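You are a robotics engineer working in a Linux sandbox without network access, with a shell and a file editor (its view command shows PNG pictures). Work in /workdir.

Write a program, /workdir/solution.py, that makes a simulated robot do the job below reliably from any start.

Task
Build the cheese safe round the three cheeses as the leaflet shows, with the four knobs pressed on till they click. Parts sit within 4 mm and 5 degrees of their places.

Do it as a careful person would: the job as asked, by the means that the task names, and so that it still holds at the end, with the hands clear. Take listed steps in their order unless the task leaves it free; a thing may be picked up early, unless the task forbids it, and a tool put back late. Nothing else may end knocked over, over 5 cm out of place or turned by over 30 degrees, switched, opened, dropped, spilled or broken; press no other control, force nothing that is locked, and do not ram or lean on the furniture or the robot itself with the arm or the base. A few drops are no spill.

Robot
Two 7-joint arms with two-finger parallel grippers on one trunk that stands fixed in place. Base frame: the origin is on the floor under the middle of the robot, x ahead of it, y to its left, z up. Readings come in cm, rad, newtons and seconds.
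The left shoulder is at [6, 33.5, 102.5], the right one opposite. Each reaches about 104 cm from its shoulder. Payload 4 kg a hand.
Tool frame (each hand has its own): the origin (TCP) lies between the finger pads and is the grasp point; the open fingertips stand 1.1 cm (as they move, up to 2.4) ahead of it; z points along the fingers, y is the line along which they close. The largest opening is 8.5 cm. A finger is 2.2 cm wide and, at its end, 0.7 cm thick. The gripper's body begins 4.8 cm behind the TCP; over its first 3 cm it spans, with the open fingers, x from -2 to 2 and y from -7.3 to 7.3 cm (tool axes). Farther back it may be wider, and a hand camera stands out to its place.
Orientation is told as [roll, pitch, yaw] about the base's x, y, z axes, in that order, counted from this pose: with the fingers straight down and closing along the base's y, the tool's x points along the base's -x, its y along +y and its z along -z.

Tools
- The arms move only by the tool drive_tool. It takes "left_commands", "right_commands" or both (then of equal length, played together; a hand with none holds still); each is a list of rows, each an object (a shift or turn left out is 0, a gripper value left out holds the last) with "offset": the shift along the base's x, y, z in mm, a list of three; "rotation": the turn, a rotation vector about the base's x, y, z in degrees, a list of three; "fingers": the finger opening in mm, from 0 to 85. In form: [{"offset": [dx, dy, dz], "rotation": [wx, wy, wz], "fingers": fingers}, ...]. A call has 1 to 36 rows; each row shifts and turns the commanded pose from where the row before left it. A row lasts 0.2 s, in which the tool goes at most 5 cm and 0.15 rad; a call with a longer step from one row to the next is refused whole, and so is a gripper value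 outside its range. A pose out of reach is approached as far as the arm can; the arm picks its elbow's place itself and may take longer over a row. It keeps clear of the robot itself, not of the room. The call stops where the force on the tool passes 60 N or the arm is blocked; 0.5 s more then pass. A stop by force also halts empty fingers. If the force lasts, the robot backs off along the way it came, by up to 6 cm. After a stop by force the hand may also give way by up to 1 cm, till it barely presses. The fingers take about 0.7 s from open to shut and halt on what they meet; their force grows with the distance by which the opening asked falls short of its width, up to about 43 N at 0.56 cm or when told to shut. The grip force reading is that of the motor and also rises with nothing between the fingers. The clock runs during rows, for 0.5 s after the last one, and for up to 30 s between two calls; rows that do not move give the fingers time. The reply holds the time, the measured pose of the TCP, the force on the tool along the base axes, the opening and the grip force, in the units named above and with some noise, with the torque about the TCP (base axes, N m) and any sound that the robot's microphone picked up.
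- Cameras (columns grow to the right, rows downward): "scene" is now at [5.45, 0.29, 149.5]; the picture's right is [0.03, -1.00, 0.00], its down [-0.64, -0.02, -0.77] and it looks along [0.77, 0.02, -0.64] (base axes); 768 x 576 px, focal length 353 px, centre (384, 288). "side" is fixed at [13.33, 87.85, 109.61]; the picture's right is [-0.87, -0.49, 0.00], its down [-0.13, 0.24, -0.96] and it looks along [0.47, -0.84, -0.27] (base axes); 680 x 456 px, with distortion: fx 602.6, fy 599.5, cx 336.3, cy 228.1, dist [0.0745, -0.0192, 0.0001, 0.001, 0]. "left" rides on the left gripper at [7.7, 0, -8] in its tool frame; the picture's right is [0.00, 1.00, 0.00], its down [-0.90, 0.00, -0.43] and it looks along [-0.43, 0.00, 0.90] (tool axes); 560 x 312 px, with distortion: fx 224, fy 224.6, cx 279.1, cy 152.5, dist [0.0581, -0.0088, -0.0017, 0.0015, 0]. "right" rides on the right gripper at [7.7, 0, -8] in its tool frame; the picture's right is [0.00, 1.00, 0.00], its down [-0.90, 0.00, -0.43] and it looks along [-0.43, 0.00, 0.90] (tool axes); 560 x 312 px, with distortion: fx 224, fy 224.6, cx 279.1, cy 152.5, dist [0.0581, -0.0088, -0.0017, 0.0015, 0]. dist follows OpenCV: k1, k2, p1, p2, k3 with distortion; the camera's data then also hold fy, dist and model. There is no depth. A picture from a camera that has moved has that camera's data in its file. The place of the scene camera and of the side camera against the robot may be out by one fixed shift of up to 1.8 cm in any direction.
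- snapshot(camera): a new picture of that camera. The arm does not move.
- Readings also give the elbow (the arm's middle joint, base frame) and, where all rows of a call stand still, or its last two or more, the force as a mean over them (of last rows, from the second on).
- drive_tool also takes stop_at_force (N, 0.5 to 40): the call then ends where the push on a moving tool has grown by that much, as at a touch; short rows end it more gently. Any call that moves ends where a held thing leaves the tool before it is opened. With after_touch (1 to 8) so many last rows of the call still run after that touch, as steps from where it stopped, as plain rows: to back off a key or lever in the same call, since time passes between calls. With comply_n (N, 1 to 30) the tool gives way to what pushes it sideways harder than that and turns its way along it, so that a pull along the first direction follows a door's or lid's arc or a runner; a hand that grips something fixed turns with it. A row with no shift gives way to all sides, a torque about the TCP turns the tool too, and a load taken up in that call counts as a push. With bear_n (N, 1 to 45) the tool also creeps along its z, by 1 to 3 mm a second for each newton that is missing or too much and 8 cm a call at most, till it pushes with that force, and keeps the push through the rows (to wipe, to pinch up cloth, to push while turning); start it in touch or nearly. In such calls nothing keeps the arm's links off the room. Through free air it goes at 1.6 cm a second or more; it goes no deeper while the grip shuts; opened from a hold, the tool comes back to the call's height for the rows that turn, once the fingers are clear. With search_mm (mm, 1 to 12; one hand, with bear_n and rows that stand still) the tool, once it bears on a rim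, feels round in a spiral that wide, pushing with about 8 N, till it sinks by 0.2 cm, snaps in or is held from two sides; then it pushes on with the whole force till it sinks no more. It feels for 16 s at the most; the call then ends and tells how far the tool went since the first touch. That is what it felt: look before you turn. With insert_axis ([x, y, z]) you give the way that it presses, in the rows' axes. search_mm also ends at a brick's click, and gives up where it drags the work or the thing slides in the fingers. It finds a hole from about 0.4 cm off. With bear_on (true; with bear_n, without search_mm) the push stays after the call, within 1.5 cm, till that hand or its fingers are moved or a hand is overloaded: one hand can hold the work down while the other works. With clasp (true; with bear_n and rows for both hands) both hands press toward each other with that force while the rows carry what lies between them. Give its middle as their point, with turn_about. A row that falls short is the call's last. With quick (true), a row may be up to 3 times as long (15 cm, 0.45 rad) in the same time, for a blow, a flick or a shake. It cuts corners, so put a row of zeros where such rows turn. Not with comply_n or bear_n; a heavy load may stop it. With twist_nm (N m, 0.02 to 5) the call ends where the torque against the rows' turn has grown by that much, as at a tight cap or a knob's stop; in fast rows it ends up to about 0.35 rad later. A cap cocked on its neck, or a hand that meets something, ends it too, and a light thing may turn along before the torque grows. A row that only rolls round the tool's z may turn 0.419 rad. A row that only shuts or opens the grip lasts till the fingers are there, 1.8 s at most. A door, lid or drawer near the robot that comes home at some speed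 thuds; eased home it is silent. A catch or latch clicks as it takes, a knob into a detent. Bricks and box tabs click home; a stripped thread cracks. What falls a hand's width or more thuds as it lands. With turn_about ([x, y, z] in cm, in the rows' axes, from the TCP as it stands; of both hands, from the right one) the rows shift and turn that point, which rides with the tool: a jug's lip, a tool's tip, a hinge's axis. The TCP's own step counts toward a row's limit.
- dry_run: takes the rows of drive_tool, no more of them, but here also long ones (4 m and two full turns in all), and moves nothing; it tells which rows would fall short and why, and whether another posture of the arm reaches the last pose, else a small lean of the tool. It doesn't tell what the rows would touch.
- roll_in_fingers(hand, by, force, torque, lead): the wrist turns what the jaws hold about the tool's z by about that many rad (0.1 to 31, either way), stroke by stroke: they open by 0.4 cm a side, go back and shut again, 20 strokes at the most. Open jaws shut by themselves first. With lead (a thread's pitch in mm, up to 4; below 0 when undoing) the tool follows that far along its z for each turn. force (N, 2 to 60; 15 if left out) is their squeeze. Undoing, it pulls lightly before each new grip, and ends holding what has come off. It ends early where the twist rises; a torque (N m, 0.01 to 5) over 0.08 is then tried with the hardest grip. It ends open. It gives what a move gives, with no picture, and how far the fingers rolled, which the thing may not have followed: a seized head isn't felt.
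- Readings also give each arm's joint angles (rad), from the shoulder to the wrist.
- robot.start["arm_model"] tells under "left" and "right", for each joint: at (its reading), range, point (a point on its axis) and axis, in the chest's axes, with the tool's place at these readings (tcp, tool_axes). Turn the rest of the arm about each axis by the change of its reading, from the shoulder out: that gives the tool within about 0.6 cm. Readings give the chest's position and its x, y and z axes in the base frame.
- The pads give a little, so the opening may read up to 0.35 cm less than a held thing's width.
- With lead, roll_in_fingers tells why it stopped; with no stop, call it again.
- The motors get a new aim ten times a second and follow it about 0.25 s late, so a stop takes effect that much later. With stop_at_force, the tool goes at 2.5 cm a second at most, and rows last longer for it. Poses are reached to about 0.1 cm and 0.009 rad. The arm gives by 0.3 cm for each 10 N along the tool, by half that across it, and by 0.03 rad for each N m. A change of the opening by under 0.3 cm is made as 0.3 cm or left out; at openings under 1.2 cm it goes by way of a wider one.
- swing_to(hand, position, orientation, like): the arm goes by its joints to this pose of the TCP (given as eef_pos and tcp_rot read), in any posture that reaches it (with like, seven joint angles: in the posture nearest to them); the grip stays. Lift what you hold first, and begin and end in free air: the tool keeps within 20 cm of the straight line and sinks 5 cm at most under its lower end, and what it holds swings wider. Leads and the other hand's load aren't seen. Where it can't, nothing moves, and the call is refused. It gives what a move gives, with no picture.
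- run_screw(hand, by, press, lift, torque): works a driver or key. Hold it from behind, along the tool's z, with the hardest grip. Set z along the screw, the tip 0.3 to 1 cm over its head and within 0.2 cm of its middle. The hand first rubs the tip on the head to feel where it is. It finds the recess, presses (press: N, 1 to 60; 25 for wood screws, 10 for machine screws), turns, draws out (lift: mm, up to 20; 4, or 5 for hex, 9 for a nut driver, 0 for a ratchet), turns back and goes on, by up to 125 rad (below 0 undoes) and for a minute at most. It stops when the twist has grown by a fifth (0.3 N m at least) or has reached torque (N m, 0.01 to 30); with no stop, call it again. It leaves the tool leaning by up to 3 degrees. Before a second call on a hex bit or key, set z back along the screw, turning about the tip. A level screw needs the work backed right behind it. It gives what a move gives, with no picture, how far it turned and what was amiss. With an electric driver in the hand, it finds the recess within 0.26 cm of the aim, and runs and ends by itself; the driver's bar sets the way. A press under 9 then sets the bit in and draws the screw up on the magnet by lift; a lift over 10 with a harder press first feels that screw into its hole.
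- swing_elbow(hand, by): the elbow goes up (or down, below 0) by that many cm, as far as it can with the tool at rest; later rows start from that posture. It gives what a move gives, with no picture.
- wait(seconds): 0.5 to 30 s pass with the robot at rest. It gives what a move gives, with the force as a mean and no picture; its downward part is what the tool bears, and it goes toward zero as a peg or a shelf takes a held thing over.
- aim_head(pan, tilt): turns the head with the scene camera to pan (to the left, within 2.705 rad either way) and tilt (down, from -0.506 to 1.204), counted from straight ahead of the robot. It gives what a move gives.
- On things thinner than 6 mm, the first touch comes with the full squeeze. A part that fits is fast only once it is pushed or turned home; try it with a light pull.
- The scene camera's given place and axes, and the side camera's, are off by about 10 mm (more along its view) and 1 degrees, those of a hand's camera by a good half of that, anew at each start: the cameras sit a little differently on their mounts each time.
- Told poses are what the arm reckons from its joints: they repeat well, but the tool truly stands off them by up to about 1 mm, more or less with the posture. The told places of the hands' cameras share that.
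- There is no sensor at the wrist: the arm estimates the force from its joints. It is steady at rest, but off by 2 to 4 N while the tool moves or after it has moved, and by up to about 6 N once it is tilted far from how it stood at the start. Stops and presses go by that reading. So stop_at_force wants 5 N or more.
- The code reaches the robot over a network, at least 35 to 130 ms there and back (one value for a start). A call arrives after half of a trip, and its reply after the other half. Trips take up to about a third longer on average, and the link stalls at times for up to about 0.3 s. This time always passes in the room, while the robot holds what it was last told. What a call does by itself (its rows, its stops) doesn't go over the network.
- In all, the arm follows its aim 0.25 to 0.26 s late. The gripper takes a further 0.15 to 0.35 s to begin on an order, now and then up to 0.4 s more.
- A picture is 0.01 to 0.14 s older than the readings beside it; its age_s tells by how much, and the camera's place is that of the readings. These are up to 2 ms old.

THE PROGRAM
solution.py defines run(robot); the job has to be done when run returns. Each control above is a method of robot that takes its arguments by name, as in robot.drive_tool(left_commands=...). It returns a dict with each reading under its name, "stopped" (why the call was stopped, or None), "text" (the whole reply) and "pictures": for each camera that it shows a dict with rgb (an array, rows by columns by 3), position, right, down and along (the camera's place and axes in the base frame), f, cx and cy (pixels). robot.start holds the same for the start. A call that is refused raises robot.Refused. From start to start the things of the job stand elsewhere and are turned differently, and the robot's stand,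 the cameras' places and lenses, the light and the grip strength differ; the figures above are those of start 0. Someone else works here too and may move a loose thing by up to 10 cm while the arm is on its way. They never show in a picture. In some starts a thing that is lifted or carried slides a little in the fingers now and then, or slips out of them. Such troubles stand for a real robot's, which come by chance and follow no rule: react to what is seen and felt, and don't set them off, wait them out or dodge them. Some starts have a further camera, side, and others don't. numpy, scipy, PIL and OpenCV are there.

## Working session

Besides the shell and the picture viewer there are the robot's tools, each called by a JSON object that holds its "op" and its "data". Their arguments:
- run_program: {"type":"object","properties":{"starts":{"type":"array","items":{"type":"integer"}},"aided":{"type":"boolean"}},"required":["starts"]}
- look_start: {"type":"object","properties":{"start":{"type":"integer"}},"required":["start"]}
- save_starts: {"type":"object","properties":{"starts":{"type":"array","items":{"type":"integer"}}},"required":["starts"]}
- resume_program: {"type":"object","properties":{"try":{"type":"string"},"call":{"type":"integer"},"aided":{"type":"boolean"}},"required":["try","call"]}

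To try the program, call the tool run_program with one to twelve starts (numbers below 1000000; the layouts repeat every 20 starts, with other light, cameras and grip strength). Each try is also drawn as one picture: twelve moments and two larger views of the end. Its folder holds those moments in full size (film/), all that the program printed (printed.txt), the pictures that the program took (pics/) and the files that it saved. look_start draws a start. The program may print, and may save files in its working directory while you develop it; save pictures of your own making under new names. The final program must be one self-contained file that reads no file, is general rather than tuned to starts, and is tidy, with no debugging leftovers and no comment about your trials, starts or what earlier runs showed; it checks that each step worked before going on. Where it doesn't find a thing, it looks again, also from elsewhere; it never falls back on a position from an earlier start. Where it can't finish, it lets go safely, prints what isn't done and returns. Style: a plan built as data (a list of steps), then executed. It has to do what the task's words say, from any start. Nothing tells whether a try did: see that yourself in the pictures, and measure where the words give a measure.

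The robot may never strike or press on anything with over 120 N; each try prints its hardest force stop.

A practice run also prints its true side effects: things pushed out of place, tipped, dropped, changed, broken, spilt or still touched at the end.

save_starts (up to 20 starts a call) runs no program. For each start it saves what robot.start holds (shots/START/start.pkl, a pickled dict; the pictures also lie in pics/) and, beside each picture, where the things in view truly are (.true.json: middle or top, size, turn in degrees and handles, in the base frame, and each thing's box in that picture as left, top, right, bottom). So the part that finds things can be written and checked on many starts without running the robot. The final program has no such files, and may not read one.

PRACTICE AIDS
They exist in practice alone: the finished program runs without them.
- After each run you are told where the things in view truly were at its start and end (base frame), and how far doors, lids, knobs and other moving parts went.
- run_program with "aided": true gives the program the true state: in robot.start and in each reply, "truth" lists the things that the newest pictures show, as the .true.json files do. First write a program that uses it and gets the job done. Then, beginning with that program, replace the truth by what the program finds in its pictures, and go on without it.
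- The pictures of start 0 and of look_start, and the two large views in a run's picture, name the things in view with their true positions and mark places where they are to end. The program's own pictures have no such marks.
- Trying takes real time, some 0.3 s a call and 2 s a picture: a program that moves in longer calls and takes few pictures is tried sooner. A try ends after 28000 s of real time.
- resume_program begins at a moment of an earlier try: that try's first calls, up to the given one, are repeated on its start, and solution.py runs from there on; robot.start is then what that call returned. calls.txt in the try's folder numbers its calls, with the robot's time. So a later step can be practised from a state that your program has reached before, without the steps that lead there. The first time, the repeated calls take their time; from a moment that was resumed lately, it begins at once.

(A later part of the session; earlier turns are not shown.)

{"op": "run_program", "data": {"starts": [1,6,7,8,9,11,12,13,14,15,16,18], "aided": true}}

```text
start 1: the program ran to its end; ended at 1173 s after 914 calls; force stops 0; side effects: none; picture: runs/030_start1/film.png
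truly, at the start (base frame, cm): cheese safe floor middle [53.8, 2.2, 75.3], turned -65.0 degrees; grooved post middle [44.3, -24.8, 81.4], turned -91.0 degrees; grooved post middle [44.3, -30.0, 81.4], turned -1.0 degrees; grooved post middle [44.2, -35.2, 81.4], turned -91.0 degrees; grooved post middle [44.2, -40.4, 81.4], turned -1.0 degrees; gauze panel middle [50.4, -32.7, 79.3], turned -91.0 degrees; gauze panel middle [54.4, -32.7, 79.3], turned -91.0 degrees; gauze panel middle [58.4, -32.7, 79.3], turned -91.0 degrees; sliding gauze door middle [62.7, -32.8, 81.1], turned -91.0 degrees; small camembert middle [42.5, 41.6, 75.7], turned -4.0 degrees; blue cheese wedge middle [42.0, 33.8, 76.0], turned -4.0 degrees; waxed gouda block middle [41.5, 26.9, 75.7], turned -4.0 degrees; cheese safe roof middle [57.7, 33.3, 76.5], turned -94.0 degrees; brass knob middle [38.1, -24.7, 75.4], turned -91.0 degrees; brass knob middle [38.1, -29.9, 75.4], turned -91.0 degrees; brass knob middle [38.0, -35.1, 75.4], turned -91.0 degrees
truly, at the end (base frame, cm): cheese safe floor middle [53.8, 2.2, 75.3], turned -65.0 degrees; grooved post middle [57.2, 11.8, 81.9], turned 24.0 degrees; grooved post middle [63.4, -1.3, 81.9], turned -65.0 degrees; grooved post middle [50.4, -7.4, 81.9], turned -155.0 degrees; grooved post middle [44.2, 5.6, 81.9], turned 115.0 degrees; gauze panel middle [60.3, 5.2, 81.5], turned -65.0 degrees; gauze panel middle [50.8, 8.7, 81.5], turned -155.0 degrees; gauze panel middle [56.9, -4.4, 81.5], turned -155.0 degrees; sliding gauze door middle [47.3, -0.9, 83.3], turned -65.0 degrees; small camembert middle [54.8, 5.7, 77.9], turned -13.0 degrees; blue cheese wedge middle [57.4, 0.1, 78.2], turned 25.0 degrees; waxed gouda block middle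 [50.7, 0.7, 77.9], turned 115.0 degrees; cheese safe roof middle [53.8, 2.2, 88.7], turned -65.0 degrees; brass knob middle [57.5, 12.6, 88.9], turned 175.0 degrees; brass knob middle [64.2, -1.5, 88.9], turned -95.0 degrees; brass knob middle [50.1, -8.2, 88.9], turned -96.0 degrees
The cheese safe is built.

start 6: the program ran to its end; ended at 1400 s after 1067 calls; force stops 0; side effects: none; picture: runs/030_start6/film.png
truly, at the start (base frame, cm): cheese safe floor middle [52.8, -7.8, 75.3], turned -82.0 degrees; grooved post middle [44.0, -37.9, 81.4], turned -72.0 degrees; grooved post middle [45.6, -42.8, 81.4], turned 18.0 degrees; grooved post middle [47.2, -47.8, 81.4], turned -72.0 degrees; grooved post middle [48.7, -52.7, 81.4], turned 18.0 degrees; gauze panel middle [52.2, -43.4, 79.3], turned -72.0 degrees; gauze panel middle [56.0, -42.2, 79.3], turned -72.0 degrees; gauze panel middle [59.8, -41.0, 79.3], turned -72.0 degrees; sliding gauze door middle [63.9, -39.7, 81.1], turned -72.0 degrees; small camembert middle [42.0, 27.9, 75.7], turned -3.0 degrees; blue cheese wedge middle [41.5, 20.1, 76.0], turned -3.0 degrees; waxed gouda block middle [41.1, 13.2, 75.7], turned -3.0 degrees; cheese safe roof middle [57.2, 19.7, 76.5], turned -93.0 degrees; brass knob middle [38.1, -39.8, 75.4], turned -72.0 degrees; brass knob middle [39.7, -44.7, 75.4], turned -72.0 degrees; brass knob middle [41.2, -49.7, 75.4], turned -72.0 degrees
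truly, at the end (base frame, cm): cheese safe floor middle [52.8, -7.8, 75.3], turned -82.0 degrees; grooved post middle [60.9, -14.0, 81.9], turned -82.0 degrees; grooved post middle [59.0, 0.3, 81.9], turned 8.0 degrees; grooved post middle [46.7, -16.0, 81.9], turned -172.0 degrees; grooved post middle [36.4, -3.5, 76.1], turned 101.0 degrees; gauze panel middle [53.9, -14.9, 81.5], turned 8.0 degrees; gauze panel middle [59.9, -6.8, 81.5], turned -82.0 degrees; gauze panel middle [51.2, -0.9, 81.5], turned 9.0 degrees; sliding gauze door middle [45.7, -8.9, 83.3], turned -82.0 degrees; small camembert middle [54.9, -4.8, 77.9], turned 5.0 degrees; blue cheese wedge middle [55.6, -10.7, 78.2], turned 8.0 degrees; waxed gouda block middle [49.5, -8.3, 77.9], turned 98.0 degrees; cheese safe roof middle [52.9, -7.8, 88.7], turned -82.0 degrees; brass knob middle [59.5, 1.0, 88.9], turned -66.0 degrees; brass knob middle [41.4, -48.5, 75.4], turned -90.0 degrees; brass knob middle [42.2, -51.0, 75.4], turned -70.0 degrees
Stopped: the knob would not go in. Not done: press on the back right knob; press on the front left knob; press on the front right knob; take the hands clear

start 7: the program ran to its end; ended at 1116 s after 850 calls; force stops 0; side effects: none; picture: runs/030_start7/film.png
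truly, at the start (base frame, cm): cheese safe floor middle [58.5, -4.9, 75.3], turned -105.0 degrees; grooved post middle [48.0, -31.1, 81.4], turned -68.0 degrees; grooved post middle [50.0, -35.9, 81.4], turned 22.0 degrees; grooved post middle [51.9, -40.8, 81.4], turned -68.0 degrees; grooved post middle [53.8, -45.6, 81.4], turned 22.0 degrees; gauze panel middle [56.6, -36.1, 79.3], turned -68.0 degrees; gauze panel middle [60.3, -34.6, 79.3], turned -68.0 degrees; gauze panel middle [64.0, -33.1, 79.3], turned -68.0 degrees; sliding gauze door middle [68.0, -31.6, 81.1], turned -68.0 degrees; small camembert middle [44.0, 33.3, 75.7], turned 4.0 degrees; blue cheese wedge middle [44.5, 25.6, 76.0], turned 4.0 degrees; waxed gouda block middle [45.0, 18.7, 75.7], turned 4.0 degrees; cheese safe roof middle [60.2, 27.0, 76.5], turned -86.0 degrees; brass knob middle [42.3, -33.4, 75.4], turned -68.0 degrees; brass knob middle [44.2, -38.2, 75.4], turned -68.0 degrees; brass knob middle [46.1, -43.1, 75.4], turned -68.0 degrees
truly, at the end (base frame, cm): cheese safe floor middle [61.1, -2.6, 75.3], turned -100.0 degrees; grooved post middle [69.4, 3.3, 81.9], turned -11.0 degrees; grooved post middle [55.3, 5.7, 81.9], turned 81.0 degrees; grooved post middle [67.0, -11.0, 81.9], turned -100.0 degrees; grooved post middle [52.8, -8.5, 81.9], turned 170.0 degrees; gauze panel middle [58.8, -13.8, 76.3], turned -115.0 degrees; gauze panel middle [62.3, 4.5, 81.5], turned -9.0 degrees; gauze panel middle [68.2, -3.8, 81.5], turned -99.0 degrees; sliding gauze door middle [68.1, -31.5, 81.1], turned -68.0 degrees; small camembert middle [63.9, -0.4, 77.9], turned 23.0 degrees; blue cheese wedge middle [61.0, -5.0, 78.2], turned -29.0 degrees; waxed gouda block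 middle [57.6, -1.9, 77.9], turned 77.0 degrees; cheese safe roof middle [60.2, 27.0, 76.5], turned -86.0 degrees; brass knob middle [42.3, -33.4, 75.4], turned -68.0 degrees; brass knob middle [44.2, -38.2, 75.4], turned -68.0 degrees; brass knob middle [46.1, -43.1, 75.4], turned -68.0 degrees
Stopped: the fingers missed the panel. Not done: slide in the right panel; put on the roof; slide in the door; press on the back left knob; press on the back right knob; press on the front left knob; press on the front right knob; take the hands clear

start 8: the program ran to its end; ended at 1043 s after 799 calls; force stops 0; side effects: none; picture: runs/030_start8/film.png
truly, at the start (base frame, cm): cheese safe floor middle [57.3, 4.9, 75.3], turned -84.0 degrees; grooved post middle [50.8, -19.8, 81.4], turned -101.0 degrees; grooved post middle [49.8, -24.9, 81.4], turned -11.0 degrees; grooved post middle [48.7, -30.0, 81.4], turned -101.0 degrees; grooved post middle [47.7, -35.1, 81.4], turned -11.0 degrees; gauze panel middle [55.2, -28.6, 79.3], turned -101.0 degrees; gauze panel middle [59.2, -29.4, 79.3], turned -101.0 degrees; gauze panel middle [63.1, -30.2, 79.3], turned -101.0 degrees; sliding gauze door middle [67.3, -31.0, 81.1], turned -101.0 degrees; small camembert middle [49.1, 44.5, 75.7], turned -15.0 degrees; blue cheese wedge middle [47.1, 36.9, 76.0], turned -15.0 degrees; waxed gouda block middle [45.3, 30.3, 75.7], turned -15.0 degrees; cheese safe roof middle [62.4, 33.4, 76.5], turned -105.0 degrees; brass knob middle [44.7, -18.6, 75.4], turned -101.0 degrees; brass knob middle [43.7, -23.7, 75.4], turned -101.0 degrees; brass knob middle [42.7, -28.8, 75.4], turned -101.0 degrees
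truly, at the end (base frame, cm): cheese safe floor middle [54.4, 4.7, 75.3], turned -84.0 degrees; grooved post middle [60.9, 12.6, 81.9], turned 5.0 degrees; grooved post middle [46.6, 11.2, 81.9], turned 96.0 degrees; grooved post middle [62.3, -1.8, 81.9], turned -84.0 degrees; grooved post middle [48.0, -3.2, 81.9], turned -175.0 degrees; gauze panel middle [53.7, 11.8, 81.5], turned -174.0 degrees; gauze panel middle [61.6, 5.4, 81.5], turned -84.0 degrees; gauze panel middle [55.1, -2.5, 81.5], turned -174.0 degrees; sliding gauze door middle [47.2, 4.0, 83.3], turned -85.0 degrees; small camembert middle [56.5, 7.7, 77.9], turned -9.0 degrees; blue cheese wedge middle [57.2, 1.5, 78.2], turned 6.0 degrees; waxed gouda block middle [51.0, 4.5, 77.9], turned 96.0 degrees; cheese safe roof middle [54.4, 4.7, 88.7], turned -84.0 degrees; brass knob middle [61.4, 13.2, 88.9], turned -156.0 degrees; brass knob middle [63.0, -2.3, 88.9], turned -95.0 degrees; brass knob middle [45.9, 11.7, 88.9], turned -98.0 degrees
The cheese safe is built.

start 9: the program ran to its end; ended at 1273 s after 938 calls; force stops 0; side effects: none; picture: runs/030_start9/film.png
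truly, at the start (base frame, cm): cheese safe floor middle [53.9, -5.0, 75.3], turned -91.0 degrees; grooved post middle [45.0, -29.6, 81.4], turned -97.0 degrees; grooved post middle [44.4, -34.7, 81.4], turned -7.0 degrees; grooved post middle [43.8, -39.9, 81.4], turned -97.0 degrees; grooved post middle [43.2, -45.1, 81.4], turned -7.0 degrees; gauze panel middle [50.2, -38.0, 79.3], turned -97.0 degrees; gauze panel middle [54.1, -38.5, 79.3], turned -97.0 degrees; gauze panel middle [58.1, -39.0, 79.3], turned -97.0 degrees; sliding gauze door middle [62.4, -39.5, 81.1], turned -97.0 degrees; small camembert middle [42.2, 36.2, 75.7], turned -10.0 degrees; blue cheese wedge middle [40.8, 28.5, 76.0], turned -10.0 degrees; waxed gouda block middle [39.6, 21.7, 75.7], turned -10.0 degrees; cheese safe roof middle [56.4, 26.2, 76.5], turned -100.0 degrees; brass knob middle [38.9, -28.8, 75.4], turned -97.0 degrees; brass knob middle [38.3, -34.0, 75.4], turned -97.0 degrees; brass knob middle [37.7, -39.2, 75.4], turned -97.0 degrees
truly, at the end (base frame, cm): cheese safe floor middle [53.9, -5.0, 75.3], turned -91.0 degrees; grooved post middle [61.3, 2.0, 81.9], turned -1.0 degrees; grooved post middle [46.9, 2.4, 81.9], turned 89.0 degrees; grooved post middle [60.9, -12.4, 81.9], turned -91.0 degrees; grooved post middle [46.5, -12.0, 81.9], turned 178.0 degrees; gauze panel middle [54.1, 2.2, 81.5], turned 178.0 degrees; gauze panel middle [61.1, -5.2, 81.5], turned -91.0 degrees; gauze panel middle [53.8, -12.2, 81.5], turned 178.0 degrees; sliding gauze door middle [46.7, -4.8, 83.3], turned -92.0 degrees; small camembert middle [56.3, -2.4, 77.9], turned -11.0 degrees; blue cheese wedge middle [56.3, -8.5, 78.2], turned -2.0 degrees; waxed gouda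 block middle [50.4, -4.9, 77.9], turned 88.0 degrees; cheese safe roof middle [53.9, -5.0, 88.7], turned -92.0 degrees; brass knob middle [61.9, 2.6, 88.9], turned -99.0 degrees; brass knob middle [61.5, -13.0, 88.9], turned -100.0 degrees; brass knob middle [46.3, 3.0, 88.9], turned -105.0 degrees
The cheese safe is built.

start 11: the program ran to its end; ended at 1022 s after 764 calls; force stops 0; side effects: none; picture: runs/030_start11/film.png
truly, at the start (base frame, cm): cheese safe floor middle [53.2, 5.2, 75.3], turned -82.0 degrees; grooved post middle [43.8, -21.0, 81.4], turned -78.0 degrees; grooved post middle [44.9, -26.1, 81.4], turned 12.0 degrees; grooved post middle [45.9, -31.2, 81.4], turned -78.0 degrees; grooved post middle [47.0, -36.3, 81.4], turned 12.0 degrees; gauze panel middle [51.4, -27.4, 79.3], turned -78.0 degrees; gauze panel middle [55.3, -26.6, 79.3], turned -78.0 degrees; gauze panel middle [59.2, -25.8, 79.3], turned -78.0 degrees; sliding gauze door middle [63.4, -24.9, 81.1], turned -78.0 degrees; small camembert middle [41.1, 43.9, 75.7], turned 1.0 degrees; blue cheese wedge middle [41.2, 36.1, 76.0], turned 1.0 degrees; waxed gouda block middle [41.2, 29.2, 75.7], turned 1.0 degrees; cheese safe roof middle [56.8, 36.8, 76.5], turned -89.0 degrees; brass knob middle [37.8, -22.3, 75.4], turned -78.0 degrees; brass knob middle [38.8, -27.4, 75.4], turned -78.0 degrees; brass knob middle [39.9, -32.5, 75.4], turned -78.0 degrees
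truly, at the end (base frame, cm): cheese safe floor middle [53.2, 5.2, 75.3], turned -82.0 degrees; grooved post middle [59.3, 13.4, 81.9], turned 8.0 degrees; grooved post middle [45.0, 11.4, 81.9], turned 98.0 degrees; grooved post middle [61.3, -0.9, 81.9], turned -82.0 degrees; grooved post middle [47.1, -2.9, 82.0], turned -172.0 degrees; gauze panel middle [54.2, -1.9, 81.5], turned 8.0 degrees; gauze panel middle [60.3, 6.2, 81.5], turned -82.0 degrees; gauze panel middle [52.1, 12.4, 81.5], turned 8.0 degrees; sliding gauze door middle [46.1, 4.1, 83.3], turned -82.0 degrees; small camembert middle [55.1, 8.3, 77.9], turned 9.0 degrees; blue cheese wedge middle [56.0, 2.2, 78.2], turned 8.0 degrees; waxed gouda block middle [49.7, 4.8, 77.9], turned 98.0 degrees; cheese safe roof middle [53.2, 5.2, 88.7], turned -82.0 degrees; brass knob middle [59.8, 14.1, 88.9], turned -130.0 degrees; brass knob middle [62.0, -1.4, 88.9], turned -69.0 degrees; brass knob middle [44.4, 11.9, 88.9], turned -70.0 degrees
The cheese safe is built.

start 12: the program ran to its end; ended at 1187 s after 960 calls; force stops 0; side effects: none; picture: runs/030_start12/film.png
truly, at the start (base frame, cm): cheese safe floor middle [54.1, 5.4, 75.3], turned -97.0 degrees; grooved post middle [47.1, -16.1, 81.4], turned -102.0 degrees; grooved post middle [46.0, -21.2, 81.4], turned -12.0 degrees; grooved post middle [44.9, -26.2, 81.4], turned -102.0 degrees; grooved post middle [43.8, -31.3, 81.4], turned -12.0 degrees; gauze panel middle [51.4, -25.0, 79.3], turned -102.0 degrees; gauze panel middle [55.3, -25.8, 79.3], turned -102.0 degrees; gauze panel middle [59.2, -26.7, 79.3], turned -102.0 degrees; sliding gauze door middle [63.4, -27.6, 81.1], turned -102.0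 degrees; small camembert middle [39.7, 43.1, 75.7], turned -4.0 degrees; blue cheese wedge middle [39.1, 35.3, 76.0], turned -4.0 degrees; waxed gouda block middle [38.6, 28.4, 75.7], turned -4.0 degrees; cheese safe roof middle [54.8, 34.6, 76.5], turned -94.0 degrees; brass knob middle [41.0, -14.8, 75.4], turned -102.0 degrees; brass knob middle [39.9, -19.9, 75.4], turned -102.0 degrees; brass knob middle [38.8, -24.9, 75.4], turned -102.0 degrees
truly, at the end (base frame, cm): cheese safe floor middle [54.1, 5.3, 75.3], turned -97.0 degrees; grooved post middle [60.3, -2.7, 81.9], turned -98.0 degrees; grooved post middle [62.2, 11.6, 81.9], turned -7.0 degrees; grooved post middle [46.0, -0.9, 81.9], turned 173.0 degrees; grooved post middle [47.9, 13.4, 81.9], turned 83.0 degrees; gauze panel middle [55.0, 12.5, 81.5], turned 173.0 degrees; gauze panel middle [61.3, 4.4, 81.5], turned -97.0 degrees; gauze panel middle [53.2, -1.8, 81.5], turned 173.0 degrees; sliding gauze door middle [46.9, 6.2, 83.3], turned -97.0 degrees; small camembert middle [56.8, 7.8, 77.9], turned -12.0 degrees; blue cheese wedge middle [56.0, 1.7, 78.2], turned -7.0 degrees; waxed gouda block middle [50.7, 5.9, 77.9], turned 83.0 degrees; cheese safe roof middle [54.1, 5.4, 88.7], turned -97.0 degrees; brass knob middle [62.8, 12.1, 88.9], turned -146.0 degrees; brass knob middle [60.8, -3.4, 88.9], turned -110.0 degrees; brass knob middle [37.5, -24.6, 75.4], turned 180.0 degrees
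Stopped: the right arm fell 1.7 cm short (out of reach). Not done: press on the front left knob; press on the front right knob; take the hands clear

start 13: the program ran to its end; ended at 1036 s after 793 calls; force stops 0; side effects: none; picture: runs/030_start13/film.png
truly, at the start (base frame, cm): cheese safe floor middle [57.5, 0.2, 75.3], turned -68.0 degrees; grooved post middle [48.8, -22.9, 81.4], turned -83.0 degrees; grooved post middle [49.5, -28.1, 81.4], turned 7.0 degrees; grooved post middle [50.1, -33.2, 81.4], turned -83.0 degrees; grooved post middle [50.8, -38.4, 81.4], turned 7.0 degrees; gauze panel middle [55.8, -29.9, 79.3], turned -83.0 degrees; gauze panel middle [59.8, -29.4, 79.3], turned -83.0 degrees; gauze panel middle [63.8, -28.9, 79.3], turned -83.0 degrees; sliding gauze door middle [68.0, -28.3, 81.1], turned -83.0 degrees; small camembert middle [44.2, 38.4, 75.7], turned -7.0 degrees; blue cheese wedge middle [43.3, 30.7, 76.0], turned -7.0 degrees; waxed gouda block middle [42.5, 23.8, 75.7], turned -7.0 degrees; cheese safe roof middle [58.9, 29.4, 76.5], turned -97.0 degrees; brass knob middle [42.7, -23.7, 75.4], turned -83.0 degrees; brass knob middle [43.3, -28.8, 75.4], turned -83.0 degrees; brass knob middle [44.0, -34.0, 75.4], turned -83.0 degrees
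truly, at the end (base frame, cm): cheese safe floor middle [54.4, -1.0, 75.3], turned -69.0 degrees; grooved post middle [58.5, 8.3, 82.0], turned 22.0 degrees; grooved post middle [45.1, 3.0, 81.9], turned 111.0 degrees; grooved post middle [63.8, -5.1, 81.9], turned -69.0 degrees; grooved post middle [50.4, -10.3, 82.0], turned -159.0 degrees; gauze panel middle [61.2, 1.6, 81.5], turned -68.0 degrees; gauze panel middle [51.8, 5.6, 81.5], turned -159.0 degrees; gauze panel middle [57.1, -7.7, 81.5], turned -159.0 degrees; sliding gauze door middle [47.7, -3.7, 83.3], turned -68.0 degrees; small camembert middle [55.7, 2.4, 77.9], turned -16.0 degrees; blue cheese wedge middle [57.8, -3.4, 78.2], turned 22.0 degrees; waxed gouda block middle [51.2, -2.2, 77.9], turned 112.0 degrees; cheese safe roof middle [54.4, -1.0, 88.7], turned -68.0 degrees; brass knob middle [58.8, 9.1, 88.9], turned -91.0 degrees; brass knob middle [64.5, -5.4, 88.9], turned -90.0 degrees; brass knob middle [44.3, 3.4, 88.9], turned -90.0 degrees
The cheese safe is built.

start 14: the program ran to its end; ended at 1011 s after 796 calls; force stops 0; side effects: none; picture: runs/030_start14/film.png
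truly, at the start (base frame, cm): cheese safe floor middle [54.2, -5.8, 75.3], turned -79.0 degrees; grooved post middle [45.4, -28.5, 81.4], turned -99.0 degrees; grooved post middle [44.6, -33.6, 81.4], turned -9.0 degrees; grooved post middle [43.8, -38.7, 81.4], turned -99.0 degrees; grooved post middle [43.0, -43.9, 81.4], turned -9.0 degrees; gauze panel middle [50.2, -37.1, 79.3], turned -99.0 degrees; gauze panel middle [54.2, -37.8, 79.3], turned -99.0 degrees; gauze panel middle [58.1, -38.4, 79.3], turned -99.0 degrees; sliding gauze door middle [62.4, -39.1, 81.1], turned -99.0 degrees; small camembert middle [40.2, 34.3, 75.7], turned 10.0 degrees; blue cheese wedge middle [41.5, 26.7, 76.0], turned 10.0 degrees; waxed gouda block middle [42.7, 19.9, 75.7], turned 10.0 degrees; cheese safe roof middle [56.9, 29.8, 76.5], turned -80.0 degrees; brass knob middle [39.3, -27.5, 75.4], turned -99.0 degrees; brass knob middle [38.5, -32.6, 75.4], turned -99.0 degrees; brass knob middle [37.7, -37.8, 75.4], turned -99.0 degrees
truly, at the end (base frame, cm): cheese safe floor middle [54.2, -5.8, 75.3], turned -79.0 degrees; grooved post middle [60.0, 2.6, 81.9], turned 10.0 degrees; grooved post middle [45.8, -0.1, 81.9], turned 101.0 degrees; grooved post middle [62.7, -11.5, 81.9], turned -79.0 degrees; grooved post middle [48.5, -14.2, 81.9], turned -169.0 degrees; gauze panel middle [52.9, 1.3, 81.5], turned -169.0 degrees; gauze panel middle [61.3, -4.5, 81.5], turned -79.0 degrees; gauze panel middle [55.6, -12.8, 81.5], turned -169.0 degrees; sliding gauze door middle [47.2, -7.1, 83.3], turned -79.0 degrees; small camembert middle [56.1, -2.6, 77.9], turned 20.0 degrees; blue cheese wedge middle [57.2, -8.7, 78.2], turned 11.0 degrees; waxed gouda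 block middle [50.8, -6.3, 77.9], turned 100.0 degrees; cheese safe roof middle [54.3, -5.8, 88.7], turned -79.0 degrees; brass knob middle [60.5, 3.3, 88.9], turned -89.0 degrees; brass knob middle [63.4, -12.0, 88.9], turned -89.0 degrees; brass knob middle [48.1, -14.9, 88.9], turned -89.0 degrees
The cheese safe is built.

start 15: the program ran to its end; ended at 1028 s after 798 calls; force stops 0; side effects: none; picture: runs/030_start15/film.png
truly, at the start (base frame, cm): cheese safe floor middle [62.3, 3.0, 75.3], turned -102.0 degrees; grooved post middle [55.9, -19.1, 81.4], turned -101.0 degrees; grooved post middle [54.9, -24.2, 81.4], turned -11.0 degrees; grooved post middle [53.9, -29.3, 81.4], turned -101.0 degrees; grooved post middle [52.9, -34.4, 81.4], turned -11.0 degrees; gauze panel middle [60.3, -27.9, 79.3], turned -101.0 degrees; gauze panel middle [64.3, -28.6, 79.3], turned -101.0 degrees; gauze panel middle [68.2, -29.4, 79.3], turned -101.0 degrees; sliding gauze door middle [72.4, -30.2, 81.1], turned -101.0 degrees; small camembert middle [52.2, 44.9, 75.7], turned -14.0 degrees; blue cheese wedge middle [50.3, 37.4, 76.0], turned -14.0 degrees; waxed gouda block middle [48.6, 30.7, 75.7], turned -14.0 degrees; cheese safe roof middle [65.6, 33.9, 76.5], turned -104.0 degrees; brass knob middle [49.8, -17.9, 75.4], turned -101.0 degrees; brass knob middle [48.8, -23.0, 75.4], turned -101.0 degrees; brass knob middle [47.8, -28.1, 75.4], turned -101.0 degrees
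truly, at the end (base frame, cm): cheese safe floor middle [52.9, 5.1, 75.3], turned -102.0 degrees; grooved post middle [58.5, -3.4, 81.9], turned -102.0 degrees; grooved post middle [61.4, 10.7, 81.9], turned -12.0 degrees; grooved post middle [44.4, -0.5, 81.9], turned 168.0 degrees; grooved post middle [47.4, 13.6, 81.9], turned 78.0 degrees; gauze panel middle [54.4, 12.2, 81.5], turned -12.0 degrees; gauze panel middle [60.0, 3.7, 81.5], turned -102.0 degrees; gauze panel middle [51.5, -2.0, 81.5], turned 168.0 degrees; sliding gauze door middle [45.9, 6.6, 83.3], turned -102.0 degrees; small camembert middle [55.8, 7.3, 77.9], turned -26.0 degrees; blue cheese wedge middle [54.5, 1.2, 78.2], turned -12.0 degrees; waxed gouda block middle [49.6, 5.7, 77.9], turned 78.0 degrees; cheese safe roof middle [52.9, 5.1, 88.7], turned -102.0 degrees; brass knob middle [62.1, 11.2, 88.9], turned -114.0 degrees; brass knob middle [59.0, -4.1, 88.9], turned -112.0 degrees; brass knob middle [46.9, 14.3, 88.9], turned -113.0 degrees
The cheese safe is built.

start 16: the program ran to its end; ended at 208 s after 139 calls; force stops 0; side effects: none; picture: runs/030_start16/film.png
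truly, at the start (base frame, cm): cheese safe floor middle [63.3, 0.7, 75.3], turned -92.0 degrees; grooved post middle [54.7, -22.7, 81.4], turned -89.0 degrees; grooved post middle [54.7, -27.9, 81.4], turned 1.0 degrees; grooved post middle [54.8, -33.1, 81.4], turned -89.0 degrees; grooved post middle [54.9, -38.3, 81.4], turned 1.0 degrees; gauze panel middle [60.9, -30.4, 79.3], turned -89.0 degrees; gauze panel middle [64.9, -30.3, 79.3], turned -89.0 degrees; gauze panel middle [68.9, -30.3, 79.3], turned -89.0 degrees; sliding gauze door middle [73.2, -30.2, 81.1], turned -89.0 degrees; small camembert middle [52.0, 39.7, 75.7], turned -16.0 degrees; blue cheese wedge middle [49.8, 32.2, 76.0], turned -16.0 degrees; waxed gouda block middle [47.9, 25.5, 75.7], turned -16.0 degrees; cheese safe roof middle [65.0, 28.3, 76.5], turned -106.0 degrees; brass knob middle [48.5, -22.8, 75.4], turned -89.0 degrees; brass knob middle [48.5, -28.0, 75.4], turned -89.0 degrees; brass knob middle [48.6, -33.2, 75.4], turned -89.0 degrees
truly, at the end (base frame, cm): cheese safe floor middle [70.8, -3.7, 75.3], turned -92.0 degrees; grooved post middle [54.7, -22.7, 81.4], turned -89.0 degrees; grooved post middle [54.7, -27.9, 81.4], turned 1.0 degrees; grooved post middle [54.8, -33.1, 81.4], turned -89.0 degrees; grooved post middle [54.9, -38.3, 81.4], turned 1.0 degrees; gauze panel middle [60.9, -30.4, 79.3], turned -89.0 degrees; gauze panel middle [64.9, -30.3, 79.3], turned -89.0 degrees; gauze panel middle [68.9, -30.3, 79.3], turned -89.0 degrees; sliding gauze door middle [73.2, -30.2, 81.1], turned -89.0 degrees; small camembert middle [52.0, 39.7, 75.7], turned -16.0 degrees; blue cheese wedge middle [49.8, 32.2, 76.0], turned -16.0 degrees; waxed gouda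 block middle [47.9, 25.5, 75.7], turned -16.0 degrees; cheese safe roof middle [65.0, 28.3, 76.5], turned -106.0 degrees; brass knob middle [48.5, -22.8, 75.4], turned -89.0 degrees; brass knob middle [48.5, -28.0, 75.4], turned -89.0 degrees; brass knob middle [48.6, -33.2, 75.4], turned -89.0 degrees
Stopped: there is no way to take the back left post to its place. Not done: stand the back left post; stand the back right post; stand the front left post; stand the front right post; find the cheeses and the roof; set down the camembert; set down the blue cheese wedge; set down the gouda block; check the camembert; check the blue cheese wedge; slide in the left panel; slide in the back panel; slide in the right panel; put on the roof; slide in the door; press on the back left knob; press on the back right knob; press on the front left knob; press on the front right knob; take the hands clear

start 18: the program ran to its end; ended at 1116 s after 832 calls; force stops 0; side effects: none; picture: runs/030_start18/film.png
truly, at the start (base frame, cm): cheese safe floor middle [67.1, -2.9, 75.3], turned -90.0 degrees; grooved post middle [61.5, -29.7, 81.4], turned -97.0 degrees; grooved post middle [60.9, -34.9, 81.4], turned -7.0 degrees; grooved post middle [60.3, -40.1, 81.4], turned -97.0 degrees; grooved post middle [59.7, -45.2, 81.4], turned -7.0 degrees; gauze panel middle [66.7, -38.2, 79.3], turned -97.0 degrees; gauze panel middle [70.6, -38.7, 79.3], turned -97.0 degrees; gauze panel middle [74.6, -39.2, 79.3], turned -97.0 degrees; sliding gauze door middle [78.9, -39.7, 81.1], turned -97.0 degrees; small camembert middle [54.9, 35.8, 75.7], turned 1.0 degrees; blue cheese wedge middle [54.9, 28.0, 76.0], turned 1.0 degrees; waxed gouda block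 middle [55.0, 21.1, 75.7], turned 1.0 degrees; cheese safe roof middle [70.6, 28.6, 76.5], turned -89.0 degrees; brass knob middle [55.4, -29.0, 75.4], turned -97.0 degrees; brass knob middle [54.8, -34.2, 75.4], turned -97.0 degrees; brass knob middle [54.1, -39.3, 75.4], turned -97.0 degrees
truly, at the end (base frame, cm): cheese safe floor middle [59.1, -2.9, 75.3], turned -90.0 degrees; grooved post middle [66.3, 4.4, 82.0], turned 0.0 degrees; grooved post middle [66.4, -10.1, 81.9], turned -90.0 degrees; grooved post middle [52.0, -10.2, 82.0], turned -180.0 degrees; grooved post middle [51.9, 4.3, 81.9], turned 90.0 degrees; gauze panel middle [59.2, 4.4, 81.5], turned -180.0 degrees; gauze panel middle [66.4, -2.8, 81.5], turned -90.0 degrees; gauze panel middle [59.2, -10.1, 81.5], turned -180.0 degrees; sliding gauze door middle [52.0, -3.0, 83.3], turned -90.0 degrees; small camembert middle [61.5, -0.1, 77.9], turned 1.0 degrees; blue cheese wedge middle [61.6, -6.3, 78.2], turned 0.0 degrees; waxed gouda block middle [55.8, -2.8, 77.9], turned 90.0 degrees; cheese safe roof middle [59.1, -2.9, 88.7], turned -90.0 degrees; brass knob middle [67.0, 5.0, 88.9], turned -67.0 degrees; brass knob middle [67.0, -10.7, 88.9], turned -98.0 degrees; brass knob middle [51.3, 4.9, 88.9], turned -97.0 degrees
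The cheese safe is built.
```

```bash
cd /workdir && python3 dev/sum.py 030 150
```

```text
## 030_start1 ['elbows 37.91 43.69 calls 914 real 924'] swings 2 snaps 4
   camembert |  p42 twoview [-0.00 -0.02 -0.07 | 0.0 0.0 0.0] 0.44 (42.50 41.44 74.38 y-0.0 t0.0)
   camembert |  squeeze #311 5.005 -> w 5.05 F 0.0 [42.53, 41.44, 77.19]
   camembert |  TROUBLE Trouble('the fingers missed the camembert')
   camembert |  p43 near camembert NONE 0.39 0.31 0.23 0.21 0.17
   cheeses -0.03,0.00,0.0(10) -0.04,-0.11,-0.0(3) -0.07,-0.08,0.4(2)
## 030_start11 ['elbows 38.5 45.62 calls 764 real 845'] swings 2 snaps 4
   find the posts, panels, door and knobs |  p16 recognise door []
   left panel |  p61 inspect [0.05 -0.61 0.06 | 0.0 0.0 0.1] 0.94
   back panel |  p65 held [-0.05 0.09 -0.55 | 0.2 0.0 -0.2] 0.88 0.90
   cheeses -0.07,-0.06,0.0(3) -0.02,-0.05,-0.2(1) -0.04,-0.09,-0.0(3)
## 030_start12 ['elbows 41.02 40.71 calls 960 real 1012'] swings 2 snaps 2
   front left post |  p32 held [-0.02 0.02 -1.41 | 0.2 0.3 0.0] 0.58 0.81
   front right post |  p35 near post [0.07 0.03 -0.06 | 0.0 0.0 4.6] 0.85 (44.72 -26.23 74.31 y-102.1 t0.4)
   right panel |  p71 inspect [-0.02 0.53 0.05 | 0.0 0.0 0.1] 0.84
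   front left knob |  #677 t879 r [38.83, -24.92, 91.25] F [2.1, -0.8, -2.4] w 0.0 32.5 stopped in row 5 (right hand): the held thing left the tool; the commanded pose is 
   front left knob |  TROUBLE Trouble('the right hand lost its part')
   front left knob |  SLIP front left knob tool (38.85 -24.94 91.20 y-89.7 t0.3) picked (38.95 -24.94 74.35 y-0.0 t0.0)
   front left knob |  TRUTH [([62.8, 12.1, 88.9], -146.0, 0), ([60.8, -3.4, 88.9], -110.0, 0), ([37.6, -24.8, 75.4], -163.0, 90)]
   front left knob |  p93 near knob [-1.26 -0.11 -0.01 | 0.0 0.0 0.0] 0.58 (37.68 -25.05 74.34 y-0.0 t0.0)
   front left knob |  TROUBLE Trouble('the knob would not go in')
   front left knob |  p106 held [-0.03 -0.46 -0.90 | 0.0 0.1 0.0] 0.65 0.66
   front left knob |  TROUBLE Trouble('the right arm fell 1.7 cm short (out of reach)')
   front left knob |  TROUBLE Trouble('the knob would not go in')
   front left knob |  TROUBLE Trouble('the right arm fell 1.7 cm short (out of reach)')
   cheeses 0.02,0.07,0.0(6) -0.02,-0.01,0.4(1) -0.14,-0.03,0.1(1)
## 030_start13 ['elbows 39.29 42.21 calls 793 real 843'] swings 0 snaps 4
   left panel |  p63 inspect [0.08 -0.54 0.03 | 0.0 0.0 -0.0] 0.98
   back panel |  #442 t601 r [55.76, -29.88, 87.77] F [0.0, 1.7, -1.7] w 0.0 27.9 stopped in row 4 (right hand): the held thing left the tool; the commanded pose is n
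   back panel |  TROUBLE Trouble('the right hand lost its part')
   back panel |  SLIP back panel tool (55.78 -29.88 87.77 y-82.9 t0.1) picked (55.78 -29.94 74.42 y7.1 t0.1)
   back panel |  TRUTH [([55.8, -29.9, 79.3], -83.0, 0), ([51.8, 5.6, 81.5], -159.0, 0), ([63.8, -28.9, 79.3], -83.0, 0)]
   door |  p80 twoview [0.01 0.29 -0.60 | 3.4 -0.9 -0.1] 0.82 (68.66 -27.07 73.85 y7.2 t4.7)
   cheeses 0.08,-0.03,-0.0(3) -0.10,-0.07,0.4(1) -0.04,-0.08,0.4(3)
## 030_start14 ['elbows 39.02 49.61 calls 796 real 842'] swings 3 snaps 4
   find the posts, panels, door and knobs |  p16 recognise door []
   back left knob |  p82 inspect [-0.02 -0.04 -0.04 | 0.0 0.0 0.0] 0.54
   cheeses -0.03,0.00,0.0(11) -0.00,-0.05,0.0(1) -0.14,-0.07,-0.4(2)
## 030_start15 ['elbows 42.33 41.8 calls 798 real 862'] swings 1 snaps 4
   camembert |  #307 t427 l 51.75000000000001 [52.23, 44.74, 77.25] F [0.4, -0.1, -1.0] w 5.57 0.1 stopped in row 1 (left hand): the held thing left the tool; the co
   camembert |  #312 t433 l 51.650000000000006 [52.24, 44.74, 77.3] F [0.5, -0.2, -1.0] w 5.45 0.0 stopped in row 1 (left hand): the held thing left the tool; the co
   camembert |  #317 t440 l 51.55000000000001 [52.23, 44.73, 77.24] F [1.1, 1.1, -1.1] w 5.19 1.3 stopped in row 1 (left hand): the held thing left the tool; the com
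   back panel |  p67 inspect [0.04 0.55 0.03 | 0.0 0.0 0.1] 0.97
   door |  p77 twoview [-0.01 0.08 0.28 | 2.0 0.7 0.4] 0.79 (72.06 -29.87 74.59 y-10.9 t3.2)
   cheeses 0.05,0.02,0.0(8) 0.02,-0.04,0.4(1) 0.03,-0.01,0.1(3)
## 030_start16 ['elbows 36.0 39.41 calls 139 real 192'] swings 1 snaps 0
   bring the floor within reach |  p3 safe False (55.98 1.43 74.00 y-2.6 t0.0) 0.32 0.31 0.31 0.31 0.31 
   find the posts, panels, door and knobs |  p19 recognise door []
   back left post |  TROUBLE Trouble('there is no way to take the back left post to its place')
   back left post |  TROUBLE Trouble('there is no way to take the back left post to its place')
   back left post |  TROUBLE Trouble('there is no way to take the back left post to its place')
   back left post |  TROUBLE Trouble('there is no way to take the back left post to its place')
   back left post |  TROUBLE Trouble('there is no way to take the back left post to its place')
   cheeses
## 030_start18 ['elbows 42.02 46.31 calls 832 real 879'] swings 0 snaps 4
   camembert |  squeeze #336 5.095 -> w 5.17 F 2.0 [54.81, 35.68, 77.29]
   left panel |  p63 inspect [-0.08 -0.52 0.05 | 0.0 0.0 -0.2] 0.80
   back panel |  p67 inspect [0.02 0.55 0.04 | 0.0 0.0 -0.2] 0.91
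   right panel |  p70 held [-0.00 -0.17 -0.93 | 0.1 -0.0 -0.2] 0.90 0.90
   door |  p78 held [0.01 -0.03 -0.90 | 0.3 0.1 -0.2] 0.85 0.91
   back left knob |  p80 near knob [1.83 -0.29 -0.16 | 0.0 0.0 0.0] 0.76 (57.15 -29.10 74.22 y-0.0 t0.0)
   back right knob |  p86 near knob [1.92 -0.33 -0.02 | 0.0 0.0 0.0] 0.79 (56.57 -34.28 74.33 y-0.0 t0.0)
   front left knob |  p92 near knob [1.92 -0.34 -0.03 | 0.0 0.0 0.0] 0.80 (55.98 -39.44 74.36 y-0.0 t0.0)
   front right knob |  p98 near knob [1.90 -0.38 -0.07 | 0.0 0.0 0.0] 0.76 (55.33 -44.62 74.32 y-0.0 t0.0)
   cheeses 0.02,0.09,-0.0(12) 0.04,-0.04,-0.2(2) -0.19,-0.02,0.0(2)
## 030_start6 ['elbows 37.28 44.89 calls 1067 real 1187'] swings 2 snaps 1
   find the posts, panels, door and knobs |  p16 recognise door []
   front left post |  p30 held [-0.03 -0.04 -1.48 | 0.1 -0.1 -0.1] 0.56 0.63
   front left post |  p31 held [-0.00 0.03 -0.78 | -1.9 -0.0 0.1] 0.83 0.84
   front right post |  p33 near post [1.47 -0.06 -0.01 | 0.0 0.0 1.4] 0.52 (47.36 -48.58 74.42 y-68.8 t3.8)
   front right post |  p34 near post [0.11 -0.05 0.00 | 0.0 0.0 -1.5] 0.48 (47.58 -49.32 74.40 y-70.3 t0.2)
   front right post |  p35 twoview [-0.26 0.00 -0.07 | 0.1 8.5 -1.2] 0.78 (47.04 -47.67 74.44 y-71.5 t8.4)
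   camembert |  #307 t443 l 51.55000000000001 [42.09, 27.97, 77.24] F [-0.5, 0.9, 0.1] w 5.4 0.0 stopped in row 1 (left hand): the held thing left the tool; the comm
   camembert |  squeeze #330 5.115 -> w 5.15 F 1.6 [42.09, 27.97, 77.27]
   camembert |  #347 t490 l 50.75000000000003 [42.05, 27.96, 77.22] F [0.4, 0.5, 0.0] w 5.4 0.1 stopped in row 1 (left hand): the held thing left the tool; the comma
   left panel |  p60 near panel [-0.04 -0.78 0.03 | 0.0 0.0 1.2] 0.96 (60.03 -41.82 74.44 y19.1 t0.6)
   back panel |  p64 near panel [-0.04 -0.86 0.08 | 0.0 0.0 1.0] 0.96 (56.20 -42.98 74.45 y19.0 t0.4)
   right panel |  p68 near panel [-0.01 -0.93 0.05 | 0.0 0.0 1.0] 0.96 (52.46 -44.35 74.42 y19.1 t0.2)
   roof |  p75 held [-0.03 -0.31 -0.05 | -3.4 -0.0 -1.2] 0.44 0.59
   door |  p79 held [-0.01 -0.71 -0.02 | -0.2 -0.0 0.1] 0.82 0.82
   back left knob |  p81 near knob [0.56 -1.52 -0.02 | 0.0 0.0 0.0] 0.83 (38.67 -41.31 74.35 y-0.0 t0.0)
   back left knob |  p84 held [-0.03 0.07 -1.05 | -0.0 0.0 0.0] 0.49 0.78
   back right knob |  p87 near knob [0.68 -1.48 -0.02 | 0.0 0.0 0.0] 0.88 (40.42 -46.19 74.35 y-0.0 t0.0)
   back right knob |  #721 t982 r [40.4, -46.2, 91.2] F [0.9, -0.5, -0.5] w 0.0 21.4 stopped in row 5 (right hand): the held thing left the tool; the commanded pose is now
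   back right knob |  TROUBLE Trouble('the right hand lost its part')
   back right knob |  SLIP back right knob tool (40.41 -46.20 91.20 y-90.2 t0.5) picked (40.46 -46.20 74.36 y-0.0 t0.0)
   back right knob |  TRUTH [([59.5, 0.9, 88.9], -66.0, 0), ([41.4, -48.0, 75.4], -86.0, 90), ([42.3, -51.0, 75.4], -70.0, 0)]
   back right knob |  p91 near knob [1.03 -1.84 0.07 | 0.0 0.0 0.0] 0.74 (41.48 -48.04 74.43 y-0.0 t0.0)
   back right knob |  TROUBLE Trouble('the knob would not go in')
   back right knob |  p104 held [-0.01 0.38 -0.36 | 0.0 0.0 -0.0] 0.43 0.45
   back right knob |  TROUBLE Trouble('the knob would not go in')
   back right knob |  p107 held [-0.03 -0.01 0.03 | -0.0 0.0 0.0] 0.44 0.44
   back right knob |  p108 held [0.00 0.01 0.03 | 0.0 0.0 -0.0] 0.44 0.44
   back right knob |  p109 held [0.01 0.04 0.01 | -0.0 0.0 0.0] 0.44 0.44
   back right knob |  p110 held [-0.02 0.01 0.01 | 0.0 0.0 0.0] 0.42 0.42
   back right knob |  TROUBLE Trouble('the knob would not go in')
   back right knob |  p114 held [-0.02 0.07 0.02 | 0.0 0.0 0.0] 0.43 0.43
   back right knob |  TROUBLE Trouble('the knob would not go in')
   cheeses 0.10,-0.22,-0.0(17) 0.07,-0.12,0.0(17) 0.02,0.09,0.1(1) -0.04,0.06,0.1(2)
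## 030_start7 ['elbows 36.0 46.69 calls 850 real 875'] swings 2 snaps 0
   back panel |  p64 held [-0.02 0.61 -0.93 | 1.8 -0.0 -0.1] 0.78 0.87
   back panel |  p65 safe True (59.36 -5.59 74.00 y-15.9 t0.0) 0.46 0.46 0.46 0.46 0.45 
   back panel |  p65 inspect [-0.70 -1.55 0.04 | 0.0 0.0 0.4] 0.60
   back panel |  p66 safe True (59.01 -6.28 74.00 y-21.9 t0.0) 0.49 0.49 0.49 0.49 0.48 
   back panel |  p66 inspect [-0.64 0.12 0.03 | 0.0 0.0 7.6] 0.66
   back panel |  p67 inspect [-0.76 0.08 0.03 | 0.0 0.0 4.2] 0.68
   back panel |  p68 inspect [-0.19 1.36 0.02 | 0.0 0.0 4.5] 0.63
   back panel |  p68 twoview [0.06 -1.51 0.42 | -1.4 0.0 -3.5] 0.52 (65.51 -8.28 77.04 y-17.8 t1.9)
   back panel |  TROUBLE Trouble('the back panel is not on its seat')
   back panel |  p69 near panel [-0.37 -1.23 0.07 | 0.0 0.0 2.7] 0.59 (65.24 -8.87 77.11 y-15.1 t2.2)
   back panel |  p71 twoview [0.09 -0.04 2.53 | -0.6 -0.3 -0.1] 0.67 (65.29 -8.93 79.59 y-14.6 t0.4)
   back panel |  TROUBLE Trouble('the panel is not between the fingers')
   back panel |  p72 near panel [-0.05 -0.01 -2.52 | 0.0 0.0 -0.3] 0.70 (65.16 -8.96 77.07 y-14.8 t0.1)
   back panel |  p73 twoview [0.01 0.01 0.69 | 0.1 0.9 0.8] 0.66 (65.04 -8.91 77.77 y-14.0 t1.0)
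   back panel |  p75 held [-0.00 0.61 0.07 | 2.2 0.0 -0.1] 0.69 0.77
   back panel |  p77 held [-0.05 -0.22 -0.31 | -0.6 0.1 0.3] 0.45 0.67
   back panel |  p78 held [0.04 0.37 -0.98 | 1.0 -0.0 -0.1] 0.52 0.68
   back panel |  p79 inspect [0.17 -0.76 0.04 | 0.0 0.0 -0.6] 0.54
   back panel |  p80 inspect [0.42 1.71 0.03 | 0.0 0.0 -0.9] 0.68
   back panel |  p81 inspect [-0.16 2.05 0.03 | 0.0 0.0 -0.0] 0.68
   back panel |  p82 inspect [0.02 2.64 0.02 | 0.0 0.0 -0.6] 0.72
   back panel |  p82 twoview [-0.01 -1.87 3.27 | 2.7 1.6 0.1] 0.64 (65.93 -7.49 79.92 y-19.4 t2.4)
   back panel |  TROUBLE Trouble('the back panel is not on its seat')
   back panel |  p83 near panel [0.02 -1.00 0.17 | 0.0 0.0 -0.0] 0.63 (65.65 -9.14 80.09 y-19.4 t2.3)
   back panel |  p84 twoview [0.04 0.01 0.55 | -1.2 0.1 0.2] 0.73 (65.61 -9.32 80.65 y-19.3 t3.5)
   back panel |  p86 held [0.01 0.04 -1.00 | 0.0 0.0 0.1] 0.79 0.85
   back panel |  p88 safe False (58.90 -5.79 74.00 y-18.9 t0.0) 0.26 0.26 0.25 0.25 0.24 
   back panel |  p88 inspect NONE 0.30 0.29 0.29 0.28 0.27
   back panel |  p89 safe True (47.39 0.19 74.00 y-12.9 t0.0) 0.44 0.44 0.44 0.44 0.44 
   back panel |  p89 inspect NONE 0.28 0.26 0.26 0.26 0.26
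   back panel |  p90 safe True (46.83 -0.24 74.00 y-8.4 t0.0) 0.45 0.44 0.44 0.44 0.44 
   back panel |  p90 inspect [0.72 0.66 0.01 | 0.0 0.0 7.0] 0.49
   back panel |  p91 inspect [-0.01 -0.99 -0.05 | 0.0 0.0 15.6] 0.49
   back panel |  p91 twoview [0.00 0.31 -0.61 | 1.3 -1.6 -1.5] 0.38 (53.99 -2.10 75.95 y-1.9 t2.1)
   back panel |  TROUBLE Trouble('the back panel is not on its seat')
   back panel |  p98 safe False (47.88 0.48 74.00 y-16.0 t0.0) 0.27 0.26 0.26 0.24 0.23 
   back panel |  p99 safe False (47.88 0.48 74.00 y-16.0 t0.0) 0.26 0.25 0.25 0.25 0.25 
   back panel |  p100 safe False (47.88 0.48 74.00 y-16.0 t0.0) 0.31 0.31 0.31 0.30 0.30 
   back panel |  p103 inspect [0.00 0.47 0.05 | 0.0 0.0 0.4] 0.93
   right panel |  p104 near panel [-1.28 -1.94 -0.01 | 0.0 0.0 1.2] 0.54 (53.13 -40.54 74.42 y22.3 t2.4)
   right panel |  p105 near panel [-0.38 -0.90 0.15 | 0.0 0.0 -0.6] 0.59 (53.24 -41.67 74.57 y21.7 t2.4)
   right panel |  p106 twoview [0.00 0.26 -0.47 | 1.8 1.0 0.1] 0.41 (52.90 -41.21 74.11 y21.8 t3.1)
   right panel |  TROUBLE Trouble('the panel is not between the fingers')
   right panel |  p108 twoview [-0.05 0.10 -0.61 | 4.7 -1.2 0.6] 0.41 (53.58 -40.85 73.73 y19.2 t2.9)
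   right panel |  TROUBLE Trouble('the panel is not between the fingers')
   right panel |  p109 near panel [-0.30 -0.14 0.70 | 0.0 0.0 4.2] 0.49 (52.98 -41.49 74.42 y23.4 t1.7)
   right panel |  p110 twoview [0.07 0.01 -0.19 | 1.9 -1.3 -1.5] 0.52 (53.12 -41.09 74.23 y22.0 t2.8)
   right panel |  TROUBLE Trouble('the fingers missed the panel')
   right panel |  p111 near panel [0.57 -1.05 0.20 | 0.0 0.0 -0.2] 0.61 (54.56 -42.17 74.43 y21.8 t2.1)
   right panel |  p112 near panel [0.13 -0.63 -0.03 | 0.0 0.0 -0.0] 0.62 (54.69 -42.56 74.39 y21.8 t1.6)
   right panel |  p113 twoview [0.03 -0.00 -0.83 | 0.3 -0.1 0.2] 0.52 (54.71 -42.50 73.56 y21.9 t1.9)
   right panel |  TROUBLE Trouble('the panel is not between the fingers')
   right panel |  p114 near panel [0.05 -0.57 0.85 | 0.0 0.0 0.1] 0.57 (54.86 -43.00 74.41 y22.0 t1.9)
   right panel |  TROUBLE Trouble('the fingers missed the panel')
   cheeses 0.00,-0.05,-0.0(8) 0.05,-0.08,0.2(1) -0.15,-0.11,0.3(3)
## 030_start8 ['elbows 39.59 43.09 calls 799 real 886'] swings 5 snaps 4
   find the posts, panels, door and knobs |  p18 recognise door []
   find the posts, panels, door and knobs |  p19 recognise door []
   find the posts, panels, door and knobs |  p20 recognise door []
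   find the posts, panels, door and knobs |  p21 recognise door []
   find the posts, panels, door and knobs |  p22 recognise door []
   cheeses -0.08,0.04,0.0(8) 0.07,-0.04,0.6(1) -0.10,-0.02,0.1(2)
## 030_start9 ['elbows 37.81 52.19 calls 938 real 1016'] swings 3 snaps 4
   right panel |  TROUBLE Trouble('the panel would not go in')
   right panel |  p76 inspect [-0.03 0.51 0.06 | 0.0 0.0 0.1] 0.88
   door |  p85 held [-0.00 -0.07 -0.98 | -0.1 0.1 -0.2] 0.85 0.86
   back right knob |  p94 held [-0.04 0.06 -0.86 | -0.1 0.1 -0.0] 0.41 0.75
   front right knob |  p103 twoview [-0.04 -0.05 -0.11 | 0.0 0.0 0.0] 0.43 (37.27 -44.37 74.22 y-0.0 t0.0)
   front right knob |  TROUBLE Trouble('the fingers missed the knob')
   front right knob |  p104 near knob NONE 0.00 0.00 0.00 0.00 0.00
   front right knob |  p107 recognise knob []
   front right knob |  p108 recognise knob []
   front right knob |  p109 recognise knob []
   front right knob |  p110 recognise knob []
   front right knob |  p111 recognise knob []
   cheeses -0.03,-0.03,0.0(6) 0.04,0.04,0.0(1) -0.13,-0.08,-0.3(3)
```

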